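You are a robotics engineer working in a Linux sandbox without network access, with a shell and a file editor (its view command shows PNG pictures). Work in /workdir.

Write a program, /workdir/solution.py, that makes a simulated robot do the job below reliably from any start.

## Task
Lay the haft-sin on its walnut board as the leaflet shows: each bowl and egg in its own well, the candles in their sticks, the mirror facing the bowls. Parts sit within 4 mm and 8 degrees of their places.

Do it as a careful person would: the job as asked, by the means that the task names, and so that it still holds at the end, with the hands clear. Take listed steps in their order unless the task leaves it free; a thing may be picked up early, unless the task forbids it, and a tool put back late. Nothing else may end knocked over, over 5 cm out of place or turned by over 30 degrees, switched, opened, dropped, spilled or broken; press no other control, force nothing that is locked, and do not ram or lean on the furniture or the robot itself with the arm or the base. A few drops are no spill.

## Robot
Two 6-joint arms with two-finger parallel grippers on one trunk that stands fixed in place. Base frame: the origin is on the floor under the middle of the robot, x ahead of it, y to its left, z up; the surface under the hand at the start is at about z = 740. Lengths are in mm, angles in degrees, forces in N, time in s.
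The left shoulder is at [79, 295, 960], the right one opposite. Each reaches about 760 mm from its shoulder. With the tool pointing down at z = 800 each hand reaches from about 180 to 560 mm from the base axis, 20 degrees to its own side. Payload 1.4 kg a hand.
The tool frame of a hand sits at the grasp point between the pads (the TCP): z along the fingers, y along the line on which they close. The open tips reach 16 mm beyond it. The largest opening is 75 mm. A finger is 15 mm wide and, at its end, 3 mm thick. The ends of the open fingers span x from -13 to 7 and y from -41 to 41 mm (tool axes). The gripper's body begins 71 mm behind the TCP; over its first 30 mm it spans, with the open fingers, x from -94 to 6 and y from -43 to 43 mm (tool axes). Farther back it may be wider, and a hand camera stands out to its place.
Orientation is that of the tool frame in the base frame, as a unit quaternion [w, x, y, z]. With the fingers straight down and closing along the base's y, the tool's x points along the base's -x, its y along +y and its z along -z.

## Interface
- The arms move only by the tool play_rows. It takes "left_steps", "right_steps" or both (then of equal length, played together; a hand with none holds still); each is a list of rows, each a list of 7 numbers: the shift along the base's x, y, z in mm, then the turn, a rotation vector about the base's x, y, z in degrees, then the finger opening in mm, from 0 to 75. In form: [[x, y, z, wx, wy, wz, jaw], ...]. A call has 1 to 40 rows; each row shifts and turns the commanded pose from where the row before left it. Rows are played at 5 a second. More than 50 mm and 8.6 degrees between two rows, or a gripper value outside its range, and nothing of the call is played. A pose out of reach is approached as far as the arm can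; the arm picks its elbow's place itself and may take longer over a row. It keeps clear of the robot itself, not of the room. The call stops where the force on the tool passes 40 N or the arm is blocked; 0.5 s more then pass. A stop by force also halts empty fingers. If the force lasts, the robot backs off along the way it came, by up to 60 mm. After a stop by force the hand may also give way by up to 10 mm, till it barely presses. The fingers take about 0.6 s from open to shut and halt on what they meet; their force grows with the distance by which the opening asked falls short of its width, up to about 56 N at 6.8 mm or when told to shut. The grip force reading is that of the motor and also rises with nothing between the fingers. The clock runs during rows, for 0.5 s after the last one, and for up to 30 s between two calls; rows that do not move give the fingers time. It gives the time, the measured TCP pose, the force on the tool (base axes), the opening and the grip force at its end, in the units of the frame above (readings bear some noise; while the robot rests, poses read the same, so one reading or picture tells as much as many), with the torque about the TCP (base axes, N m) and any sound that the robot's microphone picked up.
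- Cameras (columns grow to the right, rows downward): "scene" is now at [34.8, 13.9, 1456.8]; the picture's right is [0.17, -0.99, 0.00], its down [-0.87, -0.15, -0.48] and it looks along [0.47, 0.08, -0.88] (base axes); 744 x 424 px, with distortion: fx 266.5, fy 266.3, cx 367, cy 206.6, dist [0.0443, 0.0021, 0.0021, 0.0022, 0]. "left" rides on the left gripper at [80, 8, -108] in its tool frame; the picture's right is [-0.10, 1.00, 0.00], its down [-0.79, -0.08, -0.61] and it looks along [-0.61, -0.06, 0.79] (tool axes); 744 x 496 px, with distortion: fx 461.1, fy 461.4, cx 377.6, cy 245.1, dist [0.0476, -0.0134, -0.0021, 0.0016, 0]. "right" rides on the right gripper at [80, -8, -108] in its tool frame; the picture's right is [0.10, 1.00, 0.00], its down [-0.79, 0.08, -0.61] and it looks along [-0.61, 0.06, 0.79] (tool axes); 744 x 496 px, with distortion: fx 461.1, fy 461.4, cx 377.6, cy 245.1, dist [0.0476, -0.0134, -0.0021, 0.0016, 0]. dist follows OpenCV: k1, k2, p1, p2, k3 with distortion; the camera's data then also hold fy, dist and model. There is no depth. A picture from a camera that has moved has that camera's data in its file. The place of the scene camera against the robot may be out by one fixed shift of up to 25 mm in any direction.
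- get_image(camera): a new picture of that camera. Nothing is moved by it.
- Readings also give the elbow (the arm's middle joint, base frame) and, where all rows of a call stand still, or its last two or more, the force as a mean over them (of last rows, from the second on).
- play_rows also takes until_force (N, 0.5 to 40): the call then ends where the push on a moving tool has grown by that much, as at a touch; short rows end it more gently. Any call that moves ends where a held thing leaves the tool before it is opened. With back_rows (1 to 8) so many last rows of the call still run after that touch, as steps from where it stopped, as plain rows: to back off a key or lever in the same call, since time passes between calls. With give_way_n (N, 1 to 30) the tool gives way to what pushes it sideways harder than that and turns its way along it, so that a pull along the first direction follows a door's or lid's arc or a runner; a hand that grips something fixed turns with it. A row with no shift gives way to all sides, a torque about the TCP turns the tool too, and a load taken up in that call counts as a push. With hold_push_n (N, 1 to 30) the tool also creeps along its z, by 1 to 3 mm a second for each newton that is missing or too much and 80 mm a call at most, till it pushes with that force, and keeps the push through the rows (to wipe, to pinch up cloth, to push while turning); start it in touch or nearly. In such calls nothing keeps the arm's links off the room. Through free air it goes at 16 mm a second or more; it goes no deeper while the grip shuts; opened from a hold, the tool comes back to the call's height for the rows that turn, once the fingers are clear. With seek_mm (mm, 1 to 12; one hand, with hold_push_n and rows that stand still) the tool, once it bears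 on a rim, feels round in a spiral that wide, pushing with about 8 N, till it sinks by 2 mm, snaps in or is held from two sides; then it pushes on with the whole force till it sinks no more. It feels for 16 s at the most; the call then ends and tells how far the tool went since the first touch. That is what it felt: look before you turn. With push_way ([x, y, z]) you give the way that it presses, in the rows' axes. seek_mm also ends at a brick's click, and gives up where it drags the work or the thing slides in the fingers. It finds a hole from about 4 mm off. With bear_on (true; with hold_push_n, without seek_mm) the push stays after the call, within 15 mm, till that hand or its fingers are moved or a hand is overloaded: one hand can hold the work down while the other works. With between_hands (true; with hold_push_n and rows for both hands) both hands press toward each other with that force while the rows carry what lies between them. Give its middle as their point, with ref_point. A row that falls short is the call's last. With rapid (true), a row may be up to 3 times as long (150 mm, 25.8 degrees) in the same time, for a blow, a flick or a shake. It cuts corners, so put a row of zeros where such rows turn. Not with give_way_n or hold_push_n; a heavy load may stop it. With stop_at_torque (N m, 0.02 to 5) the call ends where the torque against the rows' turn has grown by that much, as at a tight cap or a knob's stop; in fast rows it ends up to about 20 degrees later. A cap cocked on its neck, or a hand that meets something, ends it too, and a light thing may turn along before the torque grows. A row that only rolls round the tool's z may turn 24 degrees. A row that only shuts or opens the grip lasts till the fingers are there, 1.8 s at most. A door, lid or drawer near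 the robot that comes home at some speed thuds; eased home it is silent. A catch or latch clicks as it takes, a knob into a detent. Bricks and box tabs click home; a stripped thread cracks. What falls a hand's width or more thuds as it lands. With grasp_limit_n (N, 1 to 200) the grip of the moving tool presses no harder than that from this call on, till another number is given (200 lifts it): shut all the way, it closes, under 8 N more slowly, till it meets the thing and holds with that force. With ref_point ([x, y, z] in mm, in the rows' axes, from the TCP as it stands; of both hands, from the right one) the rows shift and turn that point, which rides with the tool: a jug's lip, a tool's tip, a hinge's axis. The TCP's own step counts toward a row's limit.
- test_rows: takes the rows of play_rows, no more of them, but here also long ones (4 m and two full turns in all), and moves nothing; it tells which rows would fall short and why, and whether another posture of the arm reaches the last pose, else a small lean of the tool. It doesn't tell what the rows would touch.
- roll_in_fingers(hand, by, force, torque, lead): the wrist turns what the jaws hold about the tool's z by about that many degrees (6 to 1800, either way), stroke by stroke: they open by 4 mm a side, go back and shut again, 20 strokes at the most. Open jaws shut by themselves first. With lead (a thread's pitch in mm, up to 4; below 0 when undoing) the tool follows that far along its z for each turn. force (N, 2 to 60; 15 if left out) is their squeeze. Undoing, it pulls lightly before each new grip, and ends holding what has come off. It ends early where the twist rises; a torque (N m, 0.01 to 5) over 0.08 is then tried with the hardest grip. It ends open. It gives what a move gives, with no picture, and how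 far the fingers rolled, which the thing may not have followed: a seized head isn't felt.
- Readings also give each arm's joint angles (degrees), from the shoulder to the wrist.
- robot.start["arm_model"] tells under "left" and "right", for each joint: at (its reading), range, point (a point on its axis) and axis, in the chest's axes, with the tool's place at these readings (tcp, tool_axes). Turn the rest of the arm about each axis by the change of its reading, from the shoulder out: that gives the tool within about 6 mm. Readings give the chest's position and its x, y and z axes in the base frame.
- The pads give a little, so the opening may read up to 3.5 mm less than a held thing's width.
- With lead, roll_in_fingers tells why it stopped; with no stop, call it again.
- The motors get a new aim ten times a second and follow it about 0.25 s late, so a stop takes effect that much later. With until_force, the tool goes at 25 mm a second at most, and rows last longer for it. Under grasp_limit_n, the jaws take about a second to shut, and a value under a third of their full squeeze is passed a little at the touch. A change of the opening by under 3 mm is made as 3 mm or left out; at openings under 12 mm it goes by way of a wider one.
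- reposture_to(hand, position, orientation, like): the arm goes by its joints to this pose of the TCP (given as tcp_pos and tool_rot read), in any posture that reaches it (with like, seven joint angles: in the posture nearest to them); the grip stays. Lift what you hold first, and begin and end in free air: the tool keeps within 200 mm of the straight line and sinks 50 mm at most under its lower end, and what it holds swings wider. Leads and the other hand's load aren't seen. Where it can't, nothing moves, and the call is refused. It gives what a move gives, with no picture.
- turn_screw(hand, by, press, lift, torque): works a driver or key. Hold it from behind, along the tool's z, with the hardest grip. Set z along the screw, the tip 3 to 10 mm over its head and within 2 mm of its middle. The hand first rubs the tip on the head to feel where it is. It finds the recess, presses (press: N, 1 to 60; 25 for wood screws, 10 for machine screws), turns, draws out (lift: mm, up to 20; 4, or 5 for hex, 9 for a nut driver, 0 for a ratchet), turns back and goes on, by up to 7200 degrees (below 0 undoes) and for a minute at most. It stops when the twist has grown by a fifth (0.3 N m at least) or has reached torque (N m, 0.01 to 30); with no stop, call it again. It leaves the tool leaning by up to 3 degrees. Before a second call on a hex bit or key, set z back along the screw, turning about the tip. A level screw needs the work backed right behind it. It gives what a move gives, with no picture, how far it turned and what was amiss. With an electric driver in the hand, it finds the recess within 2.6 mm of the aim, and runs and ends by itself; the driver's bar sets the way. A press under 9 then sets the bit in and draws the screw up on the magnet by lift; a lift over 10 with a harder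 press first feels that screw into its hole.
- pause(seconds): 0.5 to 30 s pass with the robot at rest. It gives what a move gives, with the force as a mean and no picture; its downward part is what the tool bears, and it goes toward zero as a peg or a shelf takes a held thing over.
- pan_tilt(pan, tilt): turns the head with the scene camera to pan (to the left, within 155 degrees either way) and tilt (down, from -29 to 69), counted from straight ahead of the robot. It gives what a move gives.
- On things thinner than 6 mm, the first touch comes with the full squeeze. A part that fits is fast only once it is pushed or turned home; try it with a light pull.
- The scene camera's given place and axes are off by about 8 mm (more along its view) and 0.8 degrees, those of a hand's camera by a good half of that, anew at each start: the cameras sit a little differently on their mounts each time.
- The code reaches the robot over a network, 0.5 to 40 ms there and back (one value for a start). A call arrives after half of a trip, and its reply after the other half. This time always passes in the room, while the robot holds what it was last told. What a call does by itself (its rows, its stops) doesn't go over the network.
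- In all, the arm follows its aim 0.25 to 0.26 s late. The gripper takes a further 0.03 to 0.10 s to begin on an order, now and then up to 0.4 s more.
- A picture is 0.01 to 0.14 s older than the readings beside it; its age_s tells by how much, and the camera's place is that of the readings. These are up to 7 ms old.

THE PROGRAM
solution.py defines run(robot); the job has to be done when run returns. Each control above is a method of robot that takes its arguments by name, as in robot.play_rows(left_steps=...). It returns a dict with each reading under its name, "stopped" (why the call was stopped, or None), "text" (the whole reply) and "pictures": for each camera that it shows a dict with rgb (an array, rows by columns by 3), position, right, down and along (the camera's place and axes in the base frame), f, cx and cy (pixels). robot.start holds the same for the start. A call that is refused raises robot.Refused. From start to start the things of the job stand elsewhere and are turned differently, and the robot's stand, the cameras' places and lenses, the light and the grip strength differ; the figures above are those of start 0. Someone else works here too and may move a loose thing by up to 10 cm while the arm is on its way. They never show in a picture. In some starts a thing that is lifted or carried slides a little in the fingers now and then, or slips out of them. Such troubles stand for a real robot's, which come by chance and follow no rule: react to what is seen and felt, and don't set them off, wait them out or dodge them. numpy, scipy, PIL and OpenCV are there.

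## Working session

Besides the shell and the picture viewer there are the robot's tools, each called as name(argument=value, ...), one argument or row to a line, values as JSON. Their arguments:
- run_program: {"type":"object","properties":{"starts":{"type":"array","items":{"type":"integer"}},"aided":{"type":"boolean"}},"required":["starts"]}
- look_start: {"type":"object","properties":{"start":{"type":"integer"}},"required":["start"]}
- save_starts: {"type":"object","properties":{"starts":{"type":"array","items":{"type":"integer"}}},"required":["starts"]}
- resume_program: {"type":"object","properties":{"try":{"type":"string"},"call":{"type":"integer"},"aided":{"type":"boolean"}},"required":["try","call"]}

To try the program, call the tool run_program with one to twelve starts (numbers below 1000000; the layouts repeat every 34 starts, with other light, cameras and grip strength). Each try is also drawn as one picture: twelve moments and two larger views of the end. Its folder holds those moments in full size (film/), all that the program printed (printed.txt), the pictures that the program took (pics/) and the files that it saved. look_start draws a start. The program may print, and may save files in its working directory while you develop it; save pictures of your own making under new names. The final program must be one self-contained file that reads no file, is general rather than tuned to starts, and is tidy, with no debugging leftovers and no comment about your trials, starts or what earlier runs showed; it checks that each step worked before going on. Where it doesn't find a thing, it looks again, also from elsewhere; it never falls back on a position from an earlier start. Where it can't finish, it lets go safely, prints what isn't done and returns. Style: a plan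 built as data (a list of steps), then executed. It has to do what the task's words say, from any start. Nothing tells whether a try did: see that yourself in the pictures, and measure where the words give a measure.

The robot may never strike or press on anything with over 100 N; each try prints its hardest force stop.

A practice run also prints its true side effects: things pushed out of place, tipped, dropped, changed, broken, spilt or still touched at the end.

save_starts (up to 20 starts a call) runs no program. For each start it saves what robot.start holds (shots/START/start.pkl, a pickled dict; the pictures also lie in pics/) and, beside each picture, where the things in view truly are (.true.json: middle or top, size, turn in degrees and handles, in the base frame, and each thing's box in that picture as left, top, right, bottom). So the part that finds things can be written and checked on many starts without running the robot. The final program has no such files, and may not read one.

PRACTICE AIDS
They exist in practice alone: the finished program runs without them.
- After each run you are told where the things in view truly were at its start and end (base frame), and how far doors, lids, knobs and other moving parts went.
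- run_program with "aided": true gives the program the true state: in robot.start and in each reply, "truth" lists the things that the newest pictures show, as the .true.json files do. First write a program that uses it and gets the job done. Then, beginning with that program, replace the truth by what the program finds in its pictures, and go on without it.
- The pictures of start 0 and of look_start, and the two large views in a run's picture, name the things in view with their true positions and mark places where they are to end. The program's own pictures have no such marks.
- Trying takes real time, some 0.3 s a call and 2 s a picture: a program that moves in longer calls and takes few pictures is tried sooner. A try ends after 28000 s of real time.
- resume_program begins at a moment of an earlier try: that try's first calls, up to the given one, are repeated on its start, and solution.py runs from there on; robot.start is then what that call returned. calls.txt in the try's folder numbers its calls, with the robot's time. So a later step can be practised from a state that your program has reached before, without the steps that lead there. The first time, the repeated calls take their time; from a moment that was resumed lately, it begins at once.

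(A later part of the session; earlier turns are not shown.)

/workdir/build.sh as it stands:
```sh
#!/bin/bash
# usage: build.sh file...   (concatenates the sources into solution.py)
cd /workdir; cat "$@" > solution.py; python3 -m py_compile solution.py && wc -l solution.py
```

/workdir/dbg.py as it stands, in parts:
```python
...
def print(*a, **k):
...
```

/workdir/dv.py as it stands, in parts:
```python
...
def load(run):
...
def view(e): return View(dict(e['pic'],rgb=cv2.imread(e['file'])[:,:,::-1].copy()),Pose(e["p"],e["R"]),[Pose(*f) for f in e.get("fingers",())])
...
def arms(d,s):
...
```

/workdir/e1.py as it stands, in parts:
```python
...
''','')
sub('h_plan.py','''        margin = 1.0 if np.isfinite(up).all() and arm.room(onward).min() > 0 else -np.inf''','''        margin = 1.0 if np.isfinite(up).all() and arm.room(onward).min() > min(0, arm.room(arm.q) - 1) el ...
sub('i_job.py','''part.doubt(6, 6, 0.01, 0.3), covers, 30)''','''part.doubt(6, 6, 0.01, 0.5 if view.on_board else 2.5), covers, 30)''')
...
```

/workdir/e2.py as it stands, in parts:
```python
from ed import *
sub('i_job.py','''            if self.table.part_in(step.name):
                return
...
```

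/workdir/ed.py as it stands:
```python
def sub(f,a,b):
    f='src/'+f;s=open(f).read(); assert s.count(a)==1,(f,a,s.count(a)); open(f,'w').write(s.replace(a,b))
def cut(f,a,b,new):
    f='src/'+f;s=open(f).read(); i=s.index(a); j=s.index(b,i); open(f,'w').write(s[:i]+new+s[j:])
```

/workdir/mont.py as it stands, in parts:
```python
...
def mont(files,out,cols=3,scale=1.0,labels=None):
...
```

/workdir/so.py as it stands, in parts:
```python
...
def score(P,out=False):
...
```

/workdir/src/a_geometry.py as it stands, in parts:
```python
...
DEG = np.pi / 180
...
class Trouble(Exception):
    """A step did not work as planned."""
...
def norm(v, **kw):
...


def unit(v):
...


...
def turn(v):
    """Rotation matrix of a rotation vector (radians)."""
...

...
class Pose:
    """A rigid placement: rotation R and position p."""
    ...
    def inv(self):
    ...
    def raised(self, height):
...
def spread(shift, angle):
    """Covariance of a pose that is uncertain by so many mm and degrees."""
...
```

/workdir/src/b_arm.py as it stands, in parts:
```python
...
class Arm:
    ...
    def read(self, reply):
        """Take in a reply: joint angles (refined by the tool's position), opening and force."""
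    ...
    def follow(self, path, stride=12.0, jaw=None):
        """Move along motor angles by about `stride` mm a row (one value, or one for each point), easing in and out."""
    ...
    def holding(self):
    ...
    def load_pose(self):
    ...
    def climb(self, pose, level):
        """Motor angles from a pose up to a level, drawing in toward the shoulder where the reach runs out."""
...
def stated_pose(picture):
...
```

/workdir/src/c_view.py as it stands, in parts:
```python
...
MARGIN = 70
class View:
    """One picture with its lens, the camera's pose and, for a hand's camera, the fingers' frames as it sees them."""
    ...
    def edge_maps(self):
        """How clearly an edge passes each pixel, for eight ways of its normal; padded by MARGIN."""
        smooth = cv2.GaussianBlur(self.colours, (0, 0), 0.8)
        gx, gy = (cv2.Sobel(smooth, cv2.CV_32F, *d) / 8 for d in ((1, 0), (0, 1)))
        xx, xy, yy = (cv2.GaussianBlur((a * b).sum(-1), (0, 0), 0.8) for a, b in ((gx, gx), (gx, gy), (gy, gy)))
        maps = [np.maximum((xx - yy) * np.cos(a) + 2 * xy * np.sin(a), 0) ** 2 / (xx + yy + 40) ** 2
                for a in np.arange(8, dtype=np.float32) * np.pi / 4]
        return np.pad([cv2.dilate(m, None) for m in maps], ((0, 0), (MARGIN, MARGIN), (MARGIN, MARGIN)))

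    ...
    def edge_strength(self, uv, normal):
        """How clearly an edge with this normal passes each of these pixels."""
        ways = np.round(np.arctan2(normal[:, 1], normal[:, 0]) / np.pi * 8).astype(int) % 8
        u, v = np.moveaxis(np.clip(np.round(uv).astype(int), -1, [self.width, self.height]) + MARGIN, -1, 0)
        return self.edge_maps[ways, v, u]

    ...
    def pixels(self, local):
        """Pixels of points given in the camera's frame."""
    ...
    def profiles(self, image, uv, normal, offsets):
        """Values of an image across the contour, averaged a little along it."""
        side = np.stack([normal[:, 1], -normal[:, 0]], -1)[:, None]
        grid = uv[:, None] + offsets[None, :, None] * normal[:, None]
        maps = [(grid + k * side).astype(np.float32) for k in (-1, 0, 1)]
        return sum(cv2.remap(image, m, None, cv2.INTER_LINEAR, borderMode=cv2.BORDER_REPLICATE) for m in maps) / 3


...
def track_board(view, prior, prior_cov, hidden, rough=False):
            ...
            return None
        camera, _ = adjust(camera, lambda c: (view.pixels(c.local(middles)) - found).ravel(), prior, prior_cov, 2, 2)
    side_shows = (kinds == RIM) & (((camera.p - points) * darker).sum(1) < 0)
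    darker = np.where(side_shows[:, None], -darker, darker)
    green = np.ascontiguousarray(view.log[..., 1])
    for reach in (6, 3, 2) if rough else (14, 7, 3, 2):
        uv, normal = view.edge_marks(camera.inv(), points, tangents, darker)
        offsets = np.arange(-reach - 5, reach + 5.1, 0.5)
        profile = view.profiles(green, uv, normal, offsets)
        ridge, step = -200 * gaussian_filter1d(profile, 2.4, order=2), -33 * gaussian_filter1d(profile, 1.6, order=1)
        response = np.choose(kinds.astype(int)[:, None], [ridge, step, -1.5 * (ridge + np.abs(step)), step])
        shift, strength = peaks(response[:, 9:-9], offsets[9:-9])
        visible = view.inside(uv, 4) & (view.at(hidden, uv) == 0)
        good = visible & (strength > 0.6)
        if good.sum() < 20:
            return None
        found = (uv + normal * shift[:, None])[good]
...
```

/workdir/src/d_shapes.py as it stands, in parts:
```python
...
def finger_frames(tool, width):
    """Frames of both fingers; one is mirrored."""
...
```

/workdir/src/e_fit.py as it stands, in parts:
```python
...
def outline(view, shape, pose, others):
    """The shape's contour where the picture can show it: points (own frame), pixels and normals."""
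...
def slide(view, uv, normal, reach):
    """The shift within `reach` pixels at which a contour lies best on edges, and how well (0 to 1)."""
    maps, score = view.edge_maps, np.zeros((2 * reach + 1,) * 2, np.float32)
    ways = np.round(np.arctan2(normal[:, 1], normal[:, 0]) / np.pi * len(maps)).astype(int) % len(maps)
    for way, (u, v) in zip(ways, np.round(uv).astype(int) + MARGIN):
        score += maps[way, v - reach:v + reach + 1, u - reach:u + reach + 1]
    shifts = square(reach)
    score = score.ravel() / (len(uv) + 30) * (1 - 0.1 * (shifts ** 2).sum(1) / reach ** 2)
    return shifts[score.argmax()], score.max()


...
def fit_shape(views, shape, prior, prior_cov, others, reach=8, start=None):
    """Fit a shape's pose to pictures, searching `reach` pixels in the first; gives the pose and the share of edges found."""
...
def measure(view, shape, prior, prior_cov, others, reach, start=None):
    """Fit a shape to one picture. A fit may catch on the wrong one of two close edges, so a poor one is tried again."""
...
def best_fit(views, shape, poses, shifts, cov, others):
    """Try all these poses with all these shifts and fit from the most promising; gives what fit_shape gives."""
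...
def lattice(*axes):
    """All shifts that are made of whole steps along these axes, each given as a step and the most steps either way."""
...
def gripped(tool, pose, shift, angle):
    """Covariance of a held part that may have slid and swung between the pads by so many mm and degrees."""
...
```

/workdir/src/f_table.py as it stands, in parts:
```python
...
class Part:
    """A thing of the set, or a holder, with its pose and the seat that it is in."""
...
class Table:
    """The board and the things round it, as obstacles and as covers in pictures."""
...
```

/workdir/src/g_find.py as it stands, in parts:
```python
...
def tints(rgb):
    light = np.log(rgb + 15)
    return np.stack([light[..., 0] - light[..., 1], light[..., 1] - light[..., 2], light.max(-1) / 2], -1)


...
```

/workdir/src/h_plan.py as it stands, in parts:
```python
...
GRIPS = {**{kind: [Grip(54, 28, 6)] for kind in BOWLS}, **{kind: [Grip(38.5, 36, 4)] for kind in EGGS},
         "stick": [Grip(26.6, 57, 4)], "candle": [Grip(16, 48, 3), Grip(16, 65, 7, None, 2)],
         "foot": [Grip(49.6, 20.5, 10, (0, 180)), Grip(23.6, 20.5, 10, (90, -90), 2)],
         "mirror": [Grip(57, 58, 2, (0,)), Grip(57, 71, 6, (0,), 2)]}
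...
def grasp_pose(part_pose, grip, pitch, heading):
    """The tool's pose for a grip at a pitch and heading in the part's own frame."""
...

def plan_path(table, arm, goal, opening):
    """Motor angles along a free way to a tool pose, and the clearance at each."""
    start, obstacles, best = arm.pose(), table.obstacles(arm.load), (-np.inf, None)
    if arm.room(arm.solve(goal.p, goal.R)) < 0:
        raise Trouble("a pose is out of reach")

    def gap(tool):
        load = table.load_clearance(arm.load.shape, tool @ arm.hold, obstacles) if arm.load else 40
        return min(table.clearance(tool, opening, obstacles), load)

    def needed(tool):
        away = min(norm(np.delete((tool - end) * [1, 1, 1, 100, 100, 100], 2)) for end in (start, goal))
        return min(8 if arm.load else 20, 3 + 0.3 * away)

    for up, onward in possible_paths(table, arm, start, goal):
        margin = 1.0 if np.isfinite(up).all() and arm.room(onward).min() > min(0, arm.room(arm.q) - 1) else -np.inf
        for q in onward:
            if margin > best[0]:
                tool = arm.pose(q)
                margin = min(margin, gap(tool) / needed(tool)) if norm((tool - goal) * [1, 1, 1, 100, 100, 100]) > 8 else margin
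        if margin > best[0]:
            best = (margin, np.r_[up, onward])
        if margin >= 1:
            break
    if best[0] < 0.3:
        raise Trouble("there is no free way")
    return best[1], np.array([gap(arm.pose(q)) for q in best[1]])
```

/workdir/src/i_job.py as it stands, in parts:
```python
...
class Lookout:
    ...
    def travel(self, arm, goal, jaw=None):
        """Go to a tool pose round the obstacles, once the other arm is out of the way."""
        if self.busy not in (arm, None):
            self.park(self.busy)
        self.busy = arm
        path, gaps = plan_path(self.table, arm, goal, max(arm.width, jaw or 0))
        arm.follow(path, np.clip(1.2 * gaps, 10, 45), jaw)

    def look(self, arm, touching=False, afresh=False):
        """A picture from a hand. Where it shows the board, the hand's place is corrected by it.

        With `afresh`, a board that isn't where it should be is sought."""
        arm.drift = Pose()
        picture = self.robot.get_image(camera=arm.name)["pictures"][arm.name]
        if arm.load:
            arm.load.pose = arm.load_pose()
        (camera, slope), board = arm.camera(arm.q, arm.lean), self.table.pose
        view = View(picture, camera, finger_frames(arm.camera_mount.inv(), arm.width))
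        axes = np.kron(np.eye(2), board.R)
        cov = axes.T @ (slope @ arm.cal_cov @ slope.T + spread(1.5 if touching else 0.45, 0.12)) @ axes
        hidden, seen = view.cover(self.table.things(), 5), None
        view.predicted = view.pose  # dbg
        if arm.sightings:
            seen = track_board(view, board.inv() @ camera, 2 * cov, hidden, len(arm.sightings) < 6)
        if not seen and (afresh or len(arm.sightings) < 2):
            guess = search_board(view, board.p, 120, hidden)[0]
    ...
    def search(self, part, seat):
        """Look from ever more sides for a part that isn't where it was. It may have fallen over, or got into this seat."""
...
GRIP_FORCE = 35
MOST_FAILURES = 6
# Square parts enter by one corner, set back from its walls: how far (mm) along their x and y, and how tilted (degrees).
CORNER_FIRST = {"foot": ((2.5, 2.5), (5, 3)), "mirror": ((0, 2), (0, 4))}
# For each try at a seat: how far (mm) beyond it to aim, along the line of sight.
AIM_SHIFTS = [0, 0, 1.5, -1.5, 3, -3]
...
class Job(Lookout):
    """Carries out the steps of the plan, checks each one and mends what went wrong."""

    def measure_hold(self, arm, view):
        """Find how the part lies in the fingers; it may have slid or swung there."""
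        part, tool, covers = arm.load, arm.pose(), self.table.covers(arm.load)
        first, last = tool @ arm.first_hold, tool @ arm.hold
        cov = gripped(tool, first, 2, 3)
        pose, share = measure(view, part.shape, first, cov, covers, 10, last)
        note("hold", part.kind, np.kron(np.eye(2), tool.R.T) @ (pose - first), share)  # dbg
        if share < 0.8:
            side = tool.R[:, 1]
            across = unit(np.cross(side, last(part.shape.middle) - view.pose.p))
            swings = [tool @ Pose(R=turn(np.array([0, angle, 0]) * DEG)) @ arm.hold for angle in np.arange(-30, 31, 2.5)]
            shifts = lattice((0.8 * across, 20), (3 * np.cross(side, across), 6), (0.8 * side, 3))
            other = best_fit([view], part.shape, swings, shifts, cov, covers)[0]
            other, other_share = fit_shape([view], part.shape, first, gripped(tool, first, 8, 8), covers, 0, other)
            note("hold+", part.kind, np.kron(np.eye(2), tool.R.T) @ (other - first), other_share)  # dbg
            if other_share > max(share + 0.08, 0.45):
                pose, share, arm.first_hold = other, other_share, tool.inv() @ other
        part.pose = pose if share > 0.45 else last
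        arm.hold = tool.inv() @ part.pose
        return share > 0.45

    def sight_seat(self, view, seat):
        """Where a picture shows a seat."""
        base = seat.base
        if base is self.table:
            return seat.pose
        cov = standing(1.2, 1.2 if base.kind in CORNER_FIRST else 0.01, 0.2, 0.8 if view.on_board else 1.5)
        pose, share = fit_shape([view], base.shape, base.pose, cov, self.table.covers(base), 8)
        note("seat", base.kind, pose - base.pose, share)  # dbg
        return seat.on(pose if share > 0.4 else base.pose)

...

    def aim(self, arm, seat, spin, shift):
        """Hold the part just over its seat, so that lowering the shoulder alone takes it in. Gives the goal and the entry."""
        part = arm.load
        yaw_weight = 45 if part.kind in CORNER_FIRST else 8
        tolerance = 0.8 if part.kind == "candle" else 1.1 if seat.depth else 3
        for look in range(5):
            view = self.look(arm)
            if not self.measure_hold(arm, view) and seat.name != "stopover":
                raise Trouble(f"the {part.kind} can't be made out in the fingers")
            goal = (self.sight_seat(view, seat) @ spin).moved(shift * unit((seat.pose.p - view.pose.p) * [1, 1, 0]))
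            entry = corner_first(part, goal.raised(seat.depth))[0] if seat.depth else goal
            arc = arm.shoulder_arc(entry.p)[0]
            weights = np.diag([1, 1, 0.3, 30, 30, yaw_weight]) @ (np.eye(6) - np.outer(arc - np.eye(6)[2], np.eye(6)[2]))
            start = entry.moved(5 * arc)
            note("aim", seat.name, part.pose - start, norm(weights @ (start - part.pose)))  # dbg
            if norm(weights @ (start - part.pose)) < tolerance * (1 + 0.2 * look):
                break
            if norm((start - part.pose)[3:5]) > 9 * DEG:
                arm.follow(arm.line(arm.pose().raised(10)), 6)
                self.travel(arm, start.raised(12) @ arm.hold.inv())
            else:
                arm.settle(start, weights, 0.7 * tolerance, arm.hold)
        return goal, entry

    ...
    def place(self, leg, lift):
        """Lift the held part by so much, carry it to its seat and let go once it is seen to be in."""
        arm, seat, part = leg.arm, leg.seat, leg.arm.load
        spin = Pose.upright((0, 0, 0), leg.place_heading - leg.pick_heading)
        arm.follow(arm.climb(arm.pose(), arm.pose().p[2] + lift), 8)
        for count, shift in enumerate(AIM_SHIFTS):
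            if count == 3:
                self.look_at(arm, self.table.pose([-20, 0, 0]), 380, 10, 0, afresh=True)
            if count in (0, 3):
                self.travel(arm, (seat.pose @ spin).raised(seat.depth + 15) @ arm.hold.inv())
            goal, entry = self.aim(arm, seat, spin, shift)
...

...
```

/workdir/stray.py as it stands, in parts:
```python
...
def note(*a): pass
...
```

View /workdir/v/m.png

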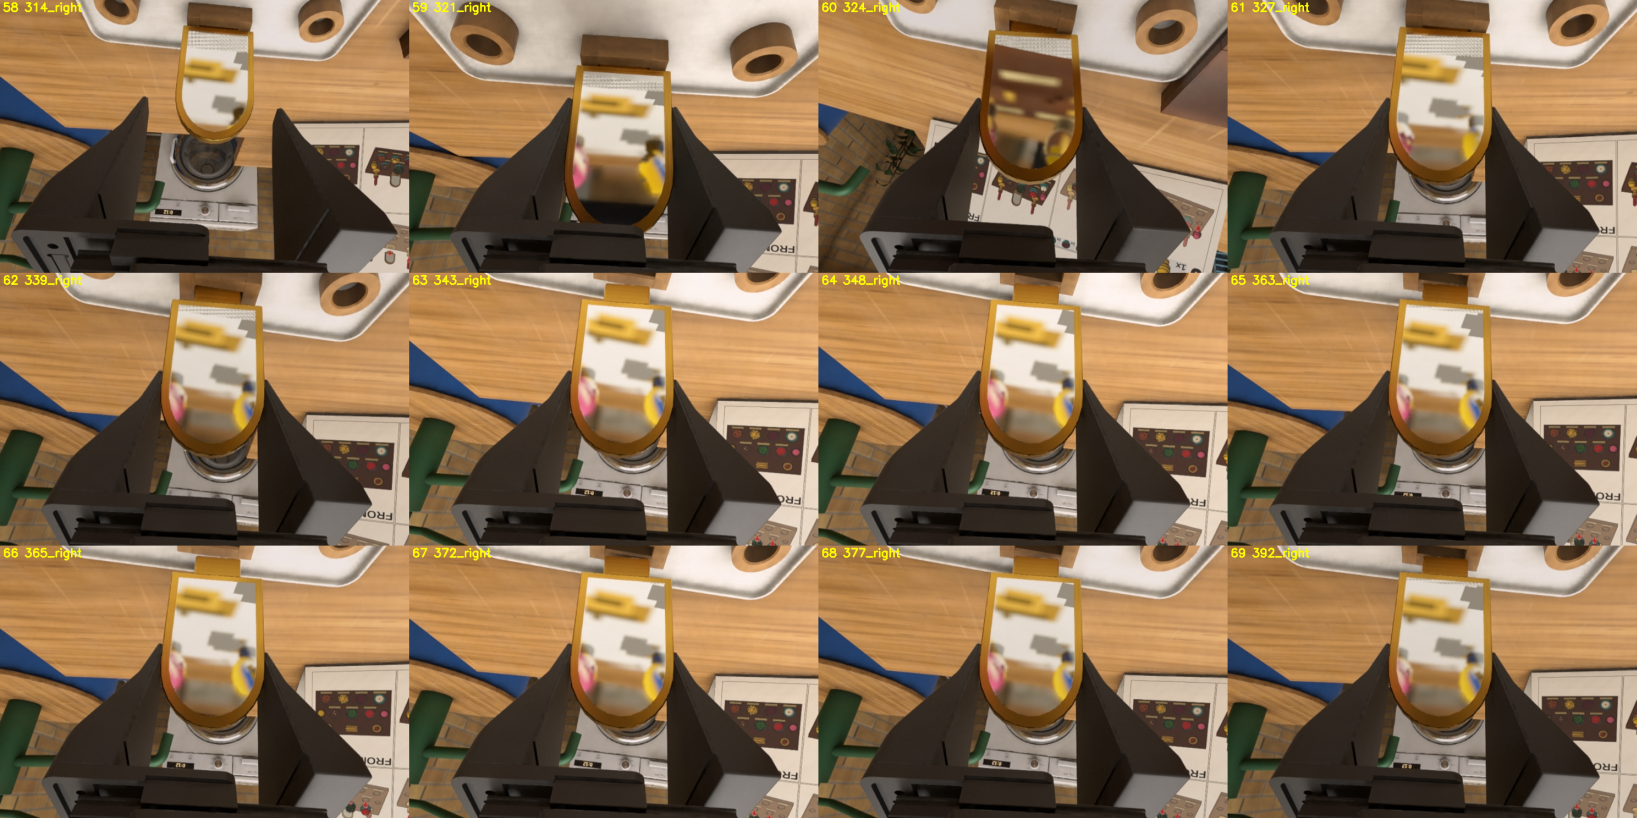

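```bash
cd /workdir; cat > slips.py <<'EOF'
import glob,pickle,re,numpy as np
for f in sorted(glob.glob('runs/*/log.pkl')):
    if int(f[5:8])<10: continue
    try: d=pickle.load(open(f,'rb'))
    except Exception: continue
    if 'play' not in d: continue
    P=d['play'];t0=None
    for i,(c,n,k,r) in enumerate(P):
        if 'grasp_limit_n' in k: t0=r['time_s'];i0=i;h='left' if 'left_steps' in k else 'right';p0=np.array(r[h+'_tcp_pos']);w=r[h+'_gripper_width']
        if r.get('stopped') and 'left the tool' in r['stopped']:
            rows=k.get(h+'_steps',[])
            print(f[5:-8],'call',c,'k',i-i0,'dt %.1f'%(r['time_s']-t0),'w',w,'moved',np.round(np.array(r[h+'_tcp_pos'])-p0),re.search(r'row \d+',r['stopped']).group(0),'of',len(rows))
EOF
python3 slips.py; echo; grep -h -E '^hold\+? ' runs/01[6-9]*/log.txt runs/02*/log.txt | python3 -c "
import sys,re,numpy as np
for l in sys.stdin:
    v=[float(x) for x in re.findall(r'-?\d+\.\d*',l)]
    if len(v)==7 and v[6]>0.7 and (np.linalg.norm(v[:3])>7 or abs(v[4])>9): print(l.strip())
" | awk '{k=$1 $2; if(k!=p)print; p=k}' | head -40
```

```text
016_start33 call 491 k 2 dt 3.2 w 37.4 moved [ 2. -3. 40.] row 1 of 10
018_start104 call 441 k 2 dt 3.8 w 52.8 moved [ 10. -48.  55.] row 5 of 13
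018_start104 call 729 k 2 dt 5.2 w 36.7 moved [ 5. 86. 54.] row 10 of 13
018_start104 call 887 k 2 dt 6.1 w 53.0 moved [ -32. -136.  176.] row 13 of 27
022_start104 call 365 k 2 dt 5.7 w 57.6 moved [-35. 138.  35.] row 10 of 26
022_start107 call 427 k 2 dt 4.0 w 52.7 moved [-22. -96.  23.] row 6 of 31
022_start188 call 2943 k 16 dt 43.3 w 0.0 moved [ -0.   3. -13.] row 3 of 3
022_start198 call 445 k 1 dt 1.5 w 37.3 moved [ 2. -0. 21.] row 4 of 4

hold+ stick [ 6.8  0.2 -3.5] [-0.2  8.8  0.1] 0.74
hold+ foot [-3.5 -0.4 12.9] [ 0.6 15.2 -0.1] 0.79
hold+ stick [-4.8  0.   5.5] [ 0.1 -0.5 -0.1] 0.82
hold+ yellow egg [-3.7 -0.1  1.5] [ 0.  -9.7  0. ] 0.74
hold+ samanu [-0.8 -0.8  8.6] [-0.4  2.   0.1] 0.71
hold+ coins [ 2.6  0.  11. ] [-0.3 -2.   0.1] 0.81
hold+ candle [-5.8 -0.3  4.6] [ 0.1 -5.6 -0.1] 1.0
hold mirror [ 2.7 -0.7 -7.5] [ 0.4  7.3 -0.3] 0.8
hold+ mirror [  4.6  -1.1 -15. ] [ 0.8 15.5 -0.7] 0.8
hold mirror [  4.8  -0.7 -13.6] [-0.1 14.5 -0.5] 0.73
hold+ mirror [  5.8  -0.7 -17.2] [-0.2 16.3 -0.5] 0.78
hold+ candle [ -0.    0.8 -13.9] [-0.3 -8.7 -0.2] 0.93
hold candle [6.9 0.5 1.8] [-0.1  0.1 -0.1] 1.0
hold+ candle [ 9.2 -0.7  9.9] [ 0.1 10.2  0.5] 0.9
hold+ sprouts [-5.8 -2.8  6.1] [ 0.4 -3.2 -0.3] 0.75
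hold+ senjed [-1.4 -0.1  8.8] [-0.3  0.3  0.1] 0.78
hold+ candle [-6.5 -1.2  4.4] [ 0.7 -8.6 -0.4] 1.0
hold+ garlic [-0.4 -0.6  7.6] [ 0.4  4.4 -0.1] 0.81
hold+ apple [ 0.4 -0.1  7. ] [-0.1  6.   0.1] 0.73
hold+ sumac [ 4.1 -0.  14.6] [-0.   0.6  0. ] 0.79
```

```bash
cd /workdir; cat rp.py; echo ----; cat dt.py; echo ----; grep -n 'view\.log\|\.rgb\|edge_maps\|self\.log' src/*.py; python3 - <<'EOF'
import pickle
d=pickle.load(open('runs/024_start200/log.pkl','rb'))
print(d['log'][5].keys(), d['log'][5]['pic'].keys())
print(open('runs/025_start316/pics/324_right.json').read()[:900])
EOF
```

```text
from dv import *
def state(run,i):
    d=load(run);L=d['log'];e=L[i]
    class Rb: start=d['start']
    A=[Arm(Rb,h) for h in('left','right')];tb=Table(Pose(*e['board']))
    for t in things(e): (tb.holders if 'holder' in t.kind else tb.parts).append(t)
    first=things(L[21]);tb.vacated=[t.pose for t in first if t.kind not in HELD_IN_HOLDERS and 'holder' not in t.kind and all(norm(u.pose.p-t.pose.p)>20 for u in tb.parts)]
    for t in tb.parts:
        if t.pose.tilt<.1 and abs(t.pose.p[2]-762)>4 and t.pose.p[2]>750: t.seat=Seat(t.kind,tb,tb.pose.inv()@t.pose,8)
    a=A[e['cam']=='right'];tool=Pose(*e['tool']);a.q=a.solve(tool.p,tool.R);a.width=e['width']
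    return tb,A,a,L
----
import dv
from dv import *
import time
N=[]
dv.note=lambda *a:N.append(a)
runs=sorted(r.split('/')[1] for r in glob.glob('runs/'+sys.argv[1]))
for r in runs:
    L=load(r)['log'];b,T=truths(L[:21]);tb=Table(b);V=[view(e) for e in L[1:21]];t0=time.time();N.clear()
    F=detect(tb,V,[s.kind for s in PLAN],b.p,(300,600),[],False)
    o=[]
    for t in T:
        c=[f for f in F if f.kind==t.kind and norm(f.pose.p-t.pose.p)<10]
        o.append(f"{t.kind[:3]} "+('MISSING' if not c else f"{norm((c[0].pose.p-t.pose.p)[:2]):.0f}/{c[0].pose.p[2]-744:.0f}/{c[0].merit:.2f}"+(f"/{wrap(c[0].pose.yaw-t.pose.yaw,np.pi)/DEG:.0f}" if t.kind in('foot','mirror') else '')))
    false=[(n[1],round(n[3],2),round(n[4],2)) for n in N if not any((t.kind==n[1] or t.kind in BOWLS and n[1]=='bowl') and norm(t.pose.p-b.p-n[2][:3])<10 for t in T)]
    print(r[4:],f'{time.time()-t0:.0f}s',*o,[(a,float(x),float(y)) for a,x,y in sorted(false,key=lambda f:-f[2])[:3]],flush=True)
----
src/c_view.py:10:        self.rgb = np.asarray(picture["rgb"])
src/c_view.py:11:        self.height, self.width = self.rgb.shape[:2]
src/c_view.py:16:        self.colours = cv2.GaussianBlur(self.rgb.astype(np.float32), (0, 0), 0.6)
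src/c_view.py:17:        self.log = np.log(self.colours + 25)
src/c_view.py:20:    def edge_maps(self):
src/c_view.py:37:        return self.edge_maps[ways, v, u]
src/c_view.py:176:    smooth = cv2.GaussianBlur(view.log[..., 1], (0, 0), 1.5)
src/c_view.py:216:    green = np.ascontiguousarray(view.log[..., 1])
src/c_view.py:248:    light = cv2.GaussianBlur(view.log[..., 1], (0, 0), 1.0)
src/e_fit.py:15:    maps, score = view.edge_maps, np.zeros((2 * reach + 1,) * 2, np.float32)
dict_keys(['cam', 'tag', 'pic', 'p', 'R', 'fingers', 'truth', 'tracked', 'board', 'things', 'load', 'tool', 'q', 'lean', 'width', 'call']) dict_keys(['position', 'right', 'down', 'along', 'f', 'cx', 'cy', 'fy', 'dist', 'model', 'age_s'])
{"position": [369.9, -53.0, 904.1], "right": [-0.1239, 0.9623, -0.2422], "down": [0.4744, 0.2717, 0.8373], "along": [0.8715, -0.0111, -0.4902], "f": 461.1, "cx": 377.6, "cy": 245.1, "fy": 461.4, "dist": [0.0476, -0.0134, -0.0021, 0.0016, 0], "model": "radial", "age_s": 0.023}
```

```bash
cd /workdir; export OMP_NUM_THREADS=1; python3 - <<'EOF'
from ed import *
sub('c_view.py','''        self.rgb = np.asarray(picture["rgb"])
        self.height, self.width = self.rgb.shape[:2]
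''','''        self.colours = cv2.GaussianBlur(np.asarray(picture["rgb"], np.uint8), (5, 5), 0.6)
        self.height, self.width = self.colours.shape[:2]
''')
sub('c_view.py','''        self.colours = cv2.GaussianBlur(self.rgb.astype(np.float32), (0, 0), 0.6)
        self.log = np.log(self.colours + 25)
''','''
    def lightness(self):
        return np.log(np.float32(self.colours[..., 1]) + 25)
''')
sub('c_view.py','''"""How clearly an edge passes each pixel, for eight ways of its normal; padded by MARGIN."""
        smooth = cv2.GaussianBlur(self.colours, (0, 0), 0.8)''','''"""How clearly (0 to 255) an edge passes each pixel, for eight ways of its normal; padded by MARGIN."""
        smooth = cv2.GaussianBlur(np.float32(self.colours), (0, 0), 0.8)''')
sub('c_view.py','''        maps = [np.maximum((xx - yy) * np.cos(a) + 2 * xy * np.sin(a), 0) ** 2 / (xx + yy + 40) ** 2
                for a in np.arange(8, dtype=np.float32) * np.pi / 4]
        return np.pad([cv2.dilate(m, None) for m in maps], ((0, 0), (MARGIN, MARGIN), (MARGIN, MARGIN)))''','''        maps = (np.maximum((xx - yy) * np.cos(a) + 2 * xy * np.sin(a), 0) ** 2 / (xx + yy + 40) ** 2
                for a in np.arange(8, dtype=np.float32) * np.pi / 4)
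        return np.array([np.pad(cv2.dilate(np.uint8(255 * m + 0.5), None), MARGIN) for m in maps])''')
sub('c_view.py','''"""How clearly an edge with this normal passes each of these pixels."""''','''"""How clearly (0 to 1) an edge with this normal passes each of these pixels."""''')
sub('c_view.py','return self.edge_maps[ways, v, u]','return self.edge_maps[ways, v, u] / 255')
sub('c_view.py','''        return sum(cv2.remap(image, m, None, cv2.INTER_LINEAR, borderMode=cv2.BORDER_REPLICATE) for m in maps) / 3''','''        return np.mean([cv2.remap(image, m, None, cv2.INTER_LINEAR, borderMode=cv2.BORDER_REPLICATE) for m in maps], axis=0)''')
sub('c_view.py','smooth = cv2.GaussianBlur(view.log[..., 1], (0, 0), 1.5)','smooth = cv2.GaussianBlur(view.lightness(), (0, 0), 1.5)')
sub('c_view.py','green = np.ascontiguousarray(view.log[..., 1])','light = view.lightness()')
sub('c_view.py','view.profiles(green, uv','view.profiles(light, uv')
sub('c_view.py','light = cv2.GaussianBlur(view.log[..., 1], (0, 0), 1.0)','light = cv2.GaussianBlur(view.lightness(), (0, 0), 1.0)')
sub('e_fit.py','score = score.ravel() / (len(uv) + 30)','score = score.ravel() / 255 / (len(uv) + 30)')
sub('g_find.py','light = np.log(rgb + 15)','light = np.log(np.float32(rgb) + 15)')
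EOF
grep -n 'colours' src/*.py | grep -v '"""' | cut -c1-170; sed -i 's/v\.rgb/v.colours/g' dv.py; python3 mem.py d
```

```text
src/c_view.py:10:        self.colours = cv2.GaussianBlur(np.asarray(picture["rgb"], np.uint8), (5, 5), 0.6)
src/c_view.py:11:        self.height, self.width = self.colours.shape[:2]
src/c_view.py:18:        return np.log(np.float32(self.colours[..., 1]) + 25)
src/c_view.py:23:        smooth = cv2.GaussianBlur(np.float32(self.colours), (0, 0), 0.8)
src/e_fit.py:37:    slope = gaussian_filter1d(view.profiles(view.colours, uv, normal, offsets), 1.4, axis=1, order=1)
src/g_find.py:30:def colour_map(table, views, colours, probes, centre, span, known):
src/g_find.py:32:    ranges = [np.reshape(COLOURS[colour], (2, 2)).T for colour in colours]
src/g_find.py:36:        tint = tints(view.colours)[..., :2]
src/g_find.py:60:        samples.extend(view.at(view.colours, uv[shown]))
src/g_find.py:66:    plate = view.at(view.colours, view.project(pose(arch(0, 15, 35, 95))))
import peak 104 now 99 t 0.9
views peak 125 now 125 t 1.1
detect peak 242 now 224 t 14.9
[('garlic', (0.97), (301.9), (362.4)), ('apple', (0.95), (383.9), (327.1)), ('sumac', (0.92), (384.1), (483.4)), ('samanu', (0.91), (384.2), (405.0)), ('foot', (0.89), (384.9), (-225.7)), ('senjed', (0.86), (303.2), (449.7)), ('pink egg', (0.85), (308.4), (-279.4)), ('stick', (0.82), (411.7), (-294.7)), ('mirror', (0.81), (477.0), (-222.0)), ('candle', (0.77), (461.2), (-142.7)), ('coins', (0.76), (468.5), (362.9)), ('stick', (0.76), (381.2), (-148.0)), ('yellow egg', (0.74), (304.2), (-179.4)), ('candle', (0.74), (467.8), (-302.4)), ('sprouts', (0.71), (464.2), (461.5))]
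fallen peak 242 now 217 t 15.2
```

```bash
cd /workdir; export OMP_NUM_THREADS=1; python3 - <<'EOF'
from ed import *
cut('i_job.py','    def measure_hold(self, arm, view):','    def sight_seat(','''    def measure_hold(self, arm, view):
        """Find how the part lies in the fingers; it may have slid or swung there. False if it can't be made out."""
        part, tool, covers = arm.load, arm.pose(), self.table.covers(arm.load)
        if not arm.holding():
            raise Trouble(f"the {part.kind} has slipped out of the fingers")
        first, last = tool @ arm.first_hold, tool @ arm.hold
        pose, share = measure(view, part.shape, first, gripped(tool, first, 2, 3), covers, 10, last)
        note("hold", part.kind, np.kron(np.eye(2), tool.R.T) @ (pose - first), share)  # dbg
        for sunk, enough in ((0, 0.8), (25, 0.7)):
            if share < enough:
                other, other_share = slipped_fit(view, part.shape, tool, first.raised(-sunk), last.raised(-sunk), covers)
                note("hold+", part.kind, np.kron(np.eye(2), tool.R.T) @ (other - first), other_share)  # dbg
                if other_share > max(share + 0.08, 0.45):
                    pose, share, arm.first_hold = other, other_share, tool.inv() @ other
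        part.pose = pose if share > 0.45 else last
        arm.hold = tool.inv() @ part.pose
        return share > 0.45

''')
open('src/e_fit.py','w').write(open('src_bak6/e_fit.py').read().replace('score = score.ravel() / (len(uv) + 30)','score = score.ravel() / 255 / (len(uv) + 30)').rstrip('\n')+'''


def slipped_fit(view, shape, tool, prior, start, others):
    """Fit a held part that may have slid and swung far between the pads; gives what fit_shape gives."""
    side = tool.R[:, 1]
    across = unit(np.cross(side, start(shape.middle) - view.pose.p))
    swings = [tool @ Pose(R=turn(np.array([0, angle, 0]) * DEG)) @ tool.inv() @ start for angle in np.arange(-30, 31, 2.5)]
    shifts = lattice((0.8 * across, 20), (3 * np.cross(side, across), 6), (0.8 * side, 3))
    rough = best_fit([view], shape, swings, shifts, gripped(tool, prior, 2, 3), others)[0]
    return fit_shape([view], shape, prior, gripped(tool, prior, 8, 8), others, 0, rough)


''')
sub('i_job.py','''    def aim(self, arm, seat, spin, shift):''','''    def lift(self, arm, height):
        """Raise the held part by so much. The hand rises further till a picture shows that the part has come along."""
        part = arm.load
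        level = arm.load_pose()(part.shape.points)[:, 2].min() + height
        for _ in range(4):
            arm.follow(arm.climb(arm.pose(), arm.pose().p[2] + height), 8)
            seen = self.measure_hold(arm, self.look(arm))
            height = level - part.pose(part.shape.points)[:, 2].min() if seen else 12
            note("lifted", part.kind, None, height)  # dbg
            if height < 6:
                return
        raise Trouble(f"the {part.kind} isn't seen to come up")

    def carry(self, arm, goal):
        """Take the held part to a pose in short stages. If it slides on the way, it is raised and the way is planned anew."""
        corners = arm.load.shape.envelope.points
        for _ in range(6):
            hold = arm.hold
            path, gaps = plan_path(self.table, arm, goal @ hold.inv(), arm.width)
            gone = np.cumsum(norm(np.diff([arm.pose(q).p[:2] for q in [arm.q, *path]], axis=0), axis=1))
            stages = np.round(gone / STAGE)
            for stage in np.unique(stages):
                arm.follow(path[stages == stage], strides(gaps[stages == stage]))
                if stage == stages[-1]:
                    return
                seen = self.measure_hold(arm, self.look(arm))
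                slid = norm(arm.hold(corners) - hold(corners), axis=1).max()
                note("carried", arm.load.kind, None, slid)  # dbg
                if slid > 7 or not seen:
                    self.lift(arm, np.clip(slid, 8, 35))
                    break
        raise Trouble(f"the {arm.load.kind} keeps sliding in the fingers")

    def aim(self, arm, seat, spin, shift):''')
sub('i_job.py','''        arm.follow(arm.climb(arm.pose(), arm.pose().p[2] + lift), 8)
''','''        self.lift(arm, lift)
''')
sub('i_job.py','''                self.travel(arm, (seat.pose @ spin).raised(seat.depth + 15) @ arm.hold.inv())''','''                self.carry(arm, (seat.pose @ spin).raised(seat.depth + 15))''')
sub('i_job.py','''        arm.follow(path, np.clip(1.2 * gaps, 10, 45), jaw)''','''        arm.follow(path, strides(gaps), jaw)''')
sub('i_job.py','''MOST_FAILURES = 6
''','''MOST_FAILURES = 6
# How far (mm) a part is carried between two looks at it.
STAGE = 60
''')
sub('i_job.py','''        picture = self.robot.get_image(camera=arm.name)["pictures"][arm.name]
''','''        reply = self.robot.get_image(camera=arm.name)
        arm.read(reply)
''')
sub('i_job.py','''view = View(picture, camera, finger_frames(''','''view = View(reply["pictures"][arm.name], camera, finger_frames(''')
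sub('h_plan.py','''def plan_path(table, arm, goal, opening):''','''def strides(gaps):
    """How far (mm) to go in a row at these clearances."""
    return np.clip(1.2 * gaps, 10, 45)


def plan_path(table, arm, goal, opening):''')
EOF
cat > slid316.py <<'EOF'
import dv
from dv import *
dv.note=note=lambda w,n,d=None,*m:print('  ',w,n,None if d is None else (d[:3],d[3:]/DEG),*[round(float(x),2) for x in m])
class Rb: start=pickle.load(open('shots/10/start.pkl','rb'))
J=Job(Rb);a=J.arms[1];J.table=Table(Pose((421,0,762)));a.width=a.load_width=56.5
def V(n):
    p=json.load(open(f'runs/025_start316/pics/{n}_right.json'));p['rgb']=cv2.imread(f'runs/025_start316/pics/{n}_right.png')[:,:,::-1].copy()
    cam=stated_pose(p);tool=cam@a.camera_design.inv();a.pose=lambda:tool
    return View(p,cam,finger_frames(a.camera_design.inv(),a.width)),tool
v,tool=V(321);pitch=np.arctan2(-tool.R[2,0],-tool.R[2,2]);print(pitch/DEG)
a.load=Part('mirror',Pose());J.table.parts=[a.load];a.hold=a.first_hold=grasp_pose(Pose(),GRIPS['mirror'][0],pitch,0).inv()
a.hold=a.first_hold=tool.inv()@fit_shape([v],a.load.shape,tool@a.hold,spread(5,4),[],25)[0]
print(J.measure_hold(a,v));h=a.hold;ims=[]
import time
for n in (324,327,339):
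    a.hold=a.first_hold=h;v,tool=V(n);t=time.time();print(n,J.measure_hold(a,v),time.time()-t,(tool@a.hold).p-(tool@h).p)
    im=v.colours[:,:,::-1].copy()
    for u in outline(v,a.load.shape,a.load.pose,[])[1]: cv2.circle(im,tuple(np.int32(np.round(u))),1,(0,255,0),-1)
    ims.append(im[:400,200:560])
mont(ims,'v/m.png',3)
EOF
python3 slid316.py; python3 - <<'EOF'
import pickle
d=pickle.load(open('runs/024_start200/log.pkl','rb'));print(list(d['play'][10][3].keys()))
EOF
```

```text
28.625715710626203
   hold mirror (array([ 0.  , -0.03, -0.05]), array([-0.13,  0.5 , -0.33])) 0.56
   hold+ mirror (array([ 4.51, -0.07,  7.5 ]), array([ 0.05, -0.44,  0.2 ])) 0.74
True
   hold mirror (array([-1.48, -0.1 , -2.76]), array([ 0.31, -1.73, -0.38])) 0.29
   hold+ mirror (array([15.27, -0.67, 15.34]), array([-0.05,  6.49, -0.56])) 0.55
   hold+ mirror (array([ 9.22,  2.17, 37.41]), array([ 0.79, -2.62, -0.05])) 0.47
324 True 1.9431054592132568 [ -7.83  -5.07 -19.54]
   hold mirror (array([ 3.78, -0.18, -0.71]), array([ 0.2 ,  0.54, -0.57])) 0.44
   hold+ mirror (array([16.08,  0.13, 12.45]), array([-0.3 ,  4.75, -0.35])) 0.52
   hold+ mirror (array([15.94,  0.19, 21.38]), array([ 0.09, -0.57,  0.35])) 0.78
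327 True 2.0673768520355225 [ -4.42   1.28 -26.27]
   hold mirror (array([ 2.88,  0.41, -0.39]), array([-0.3 ,  0.04, -0.24])) 0.41
   hold+ mirror (array([17.72,  0.14, 11.83]), array([-0.09,  6.62,  0.13])) 0.52
   hold+ mirror (array([16.17,  0.08, 21.2 ]), array([ 0.34, -0.46,  0.52])) 0.83
339 True 1.9737272262573242 [ -5.5   -0.9  -26.07]
['stopped', 'text', 'time_s', 'left_tcp_pos', 'left_tool_rot', 'left_wrist_force', 'left_moment', 'left_gripper_width', 'left_finger_force', 'left_joint angles', 'left_elbow', 'right_tcp_pos', 'right_tool_rot', 'right_wrist_force', 'right_moment', 'right_gripper_width', 'right_finger_force', 'right_joint angles', 'right_elbow', "left joints allow a turn about the tool's z of", 'chest position', 'chest axes', 'head pan, tilt']
```

View /workdir/v/m.png

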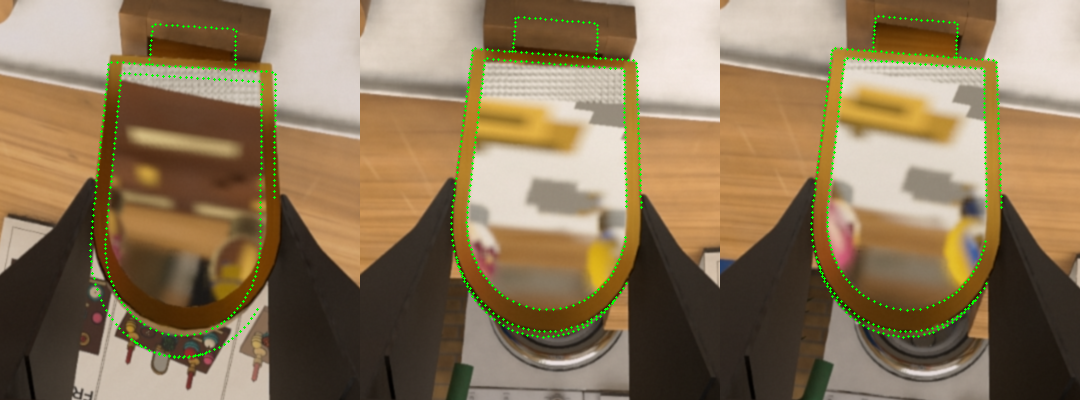

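```bash
cd /workdir; grep -c 'def carry(' src/i_job.py; ./build.sh src/*.py dbg.py
```

```text
1
2174 solution.py
```

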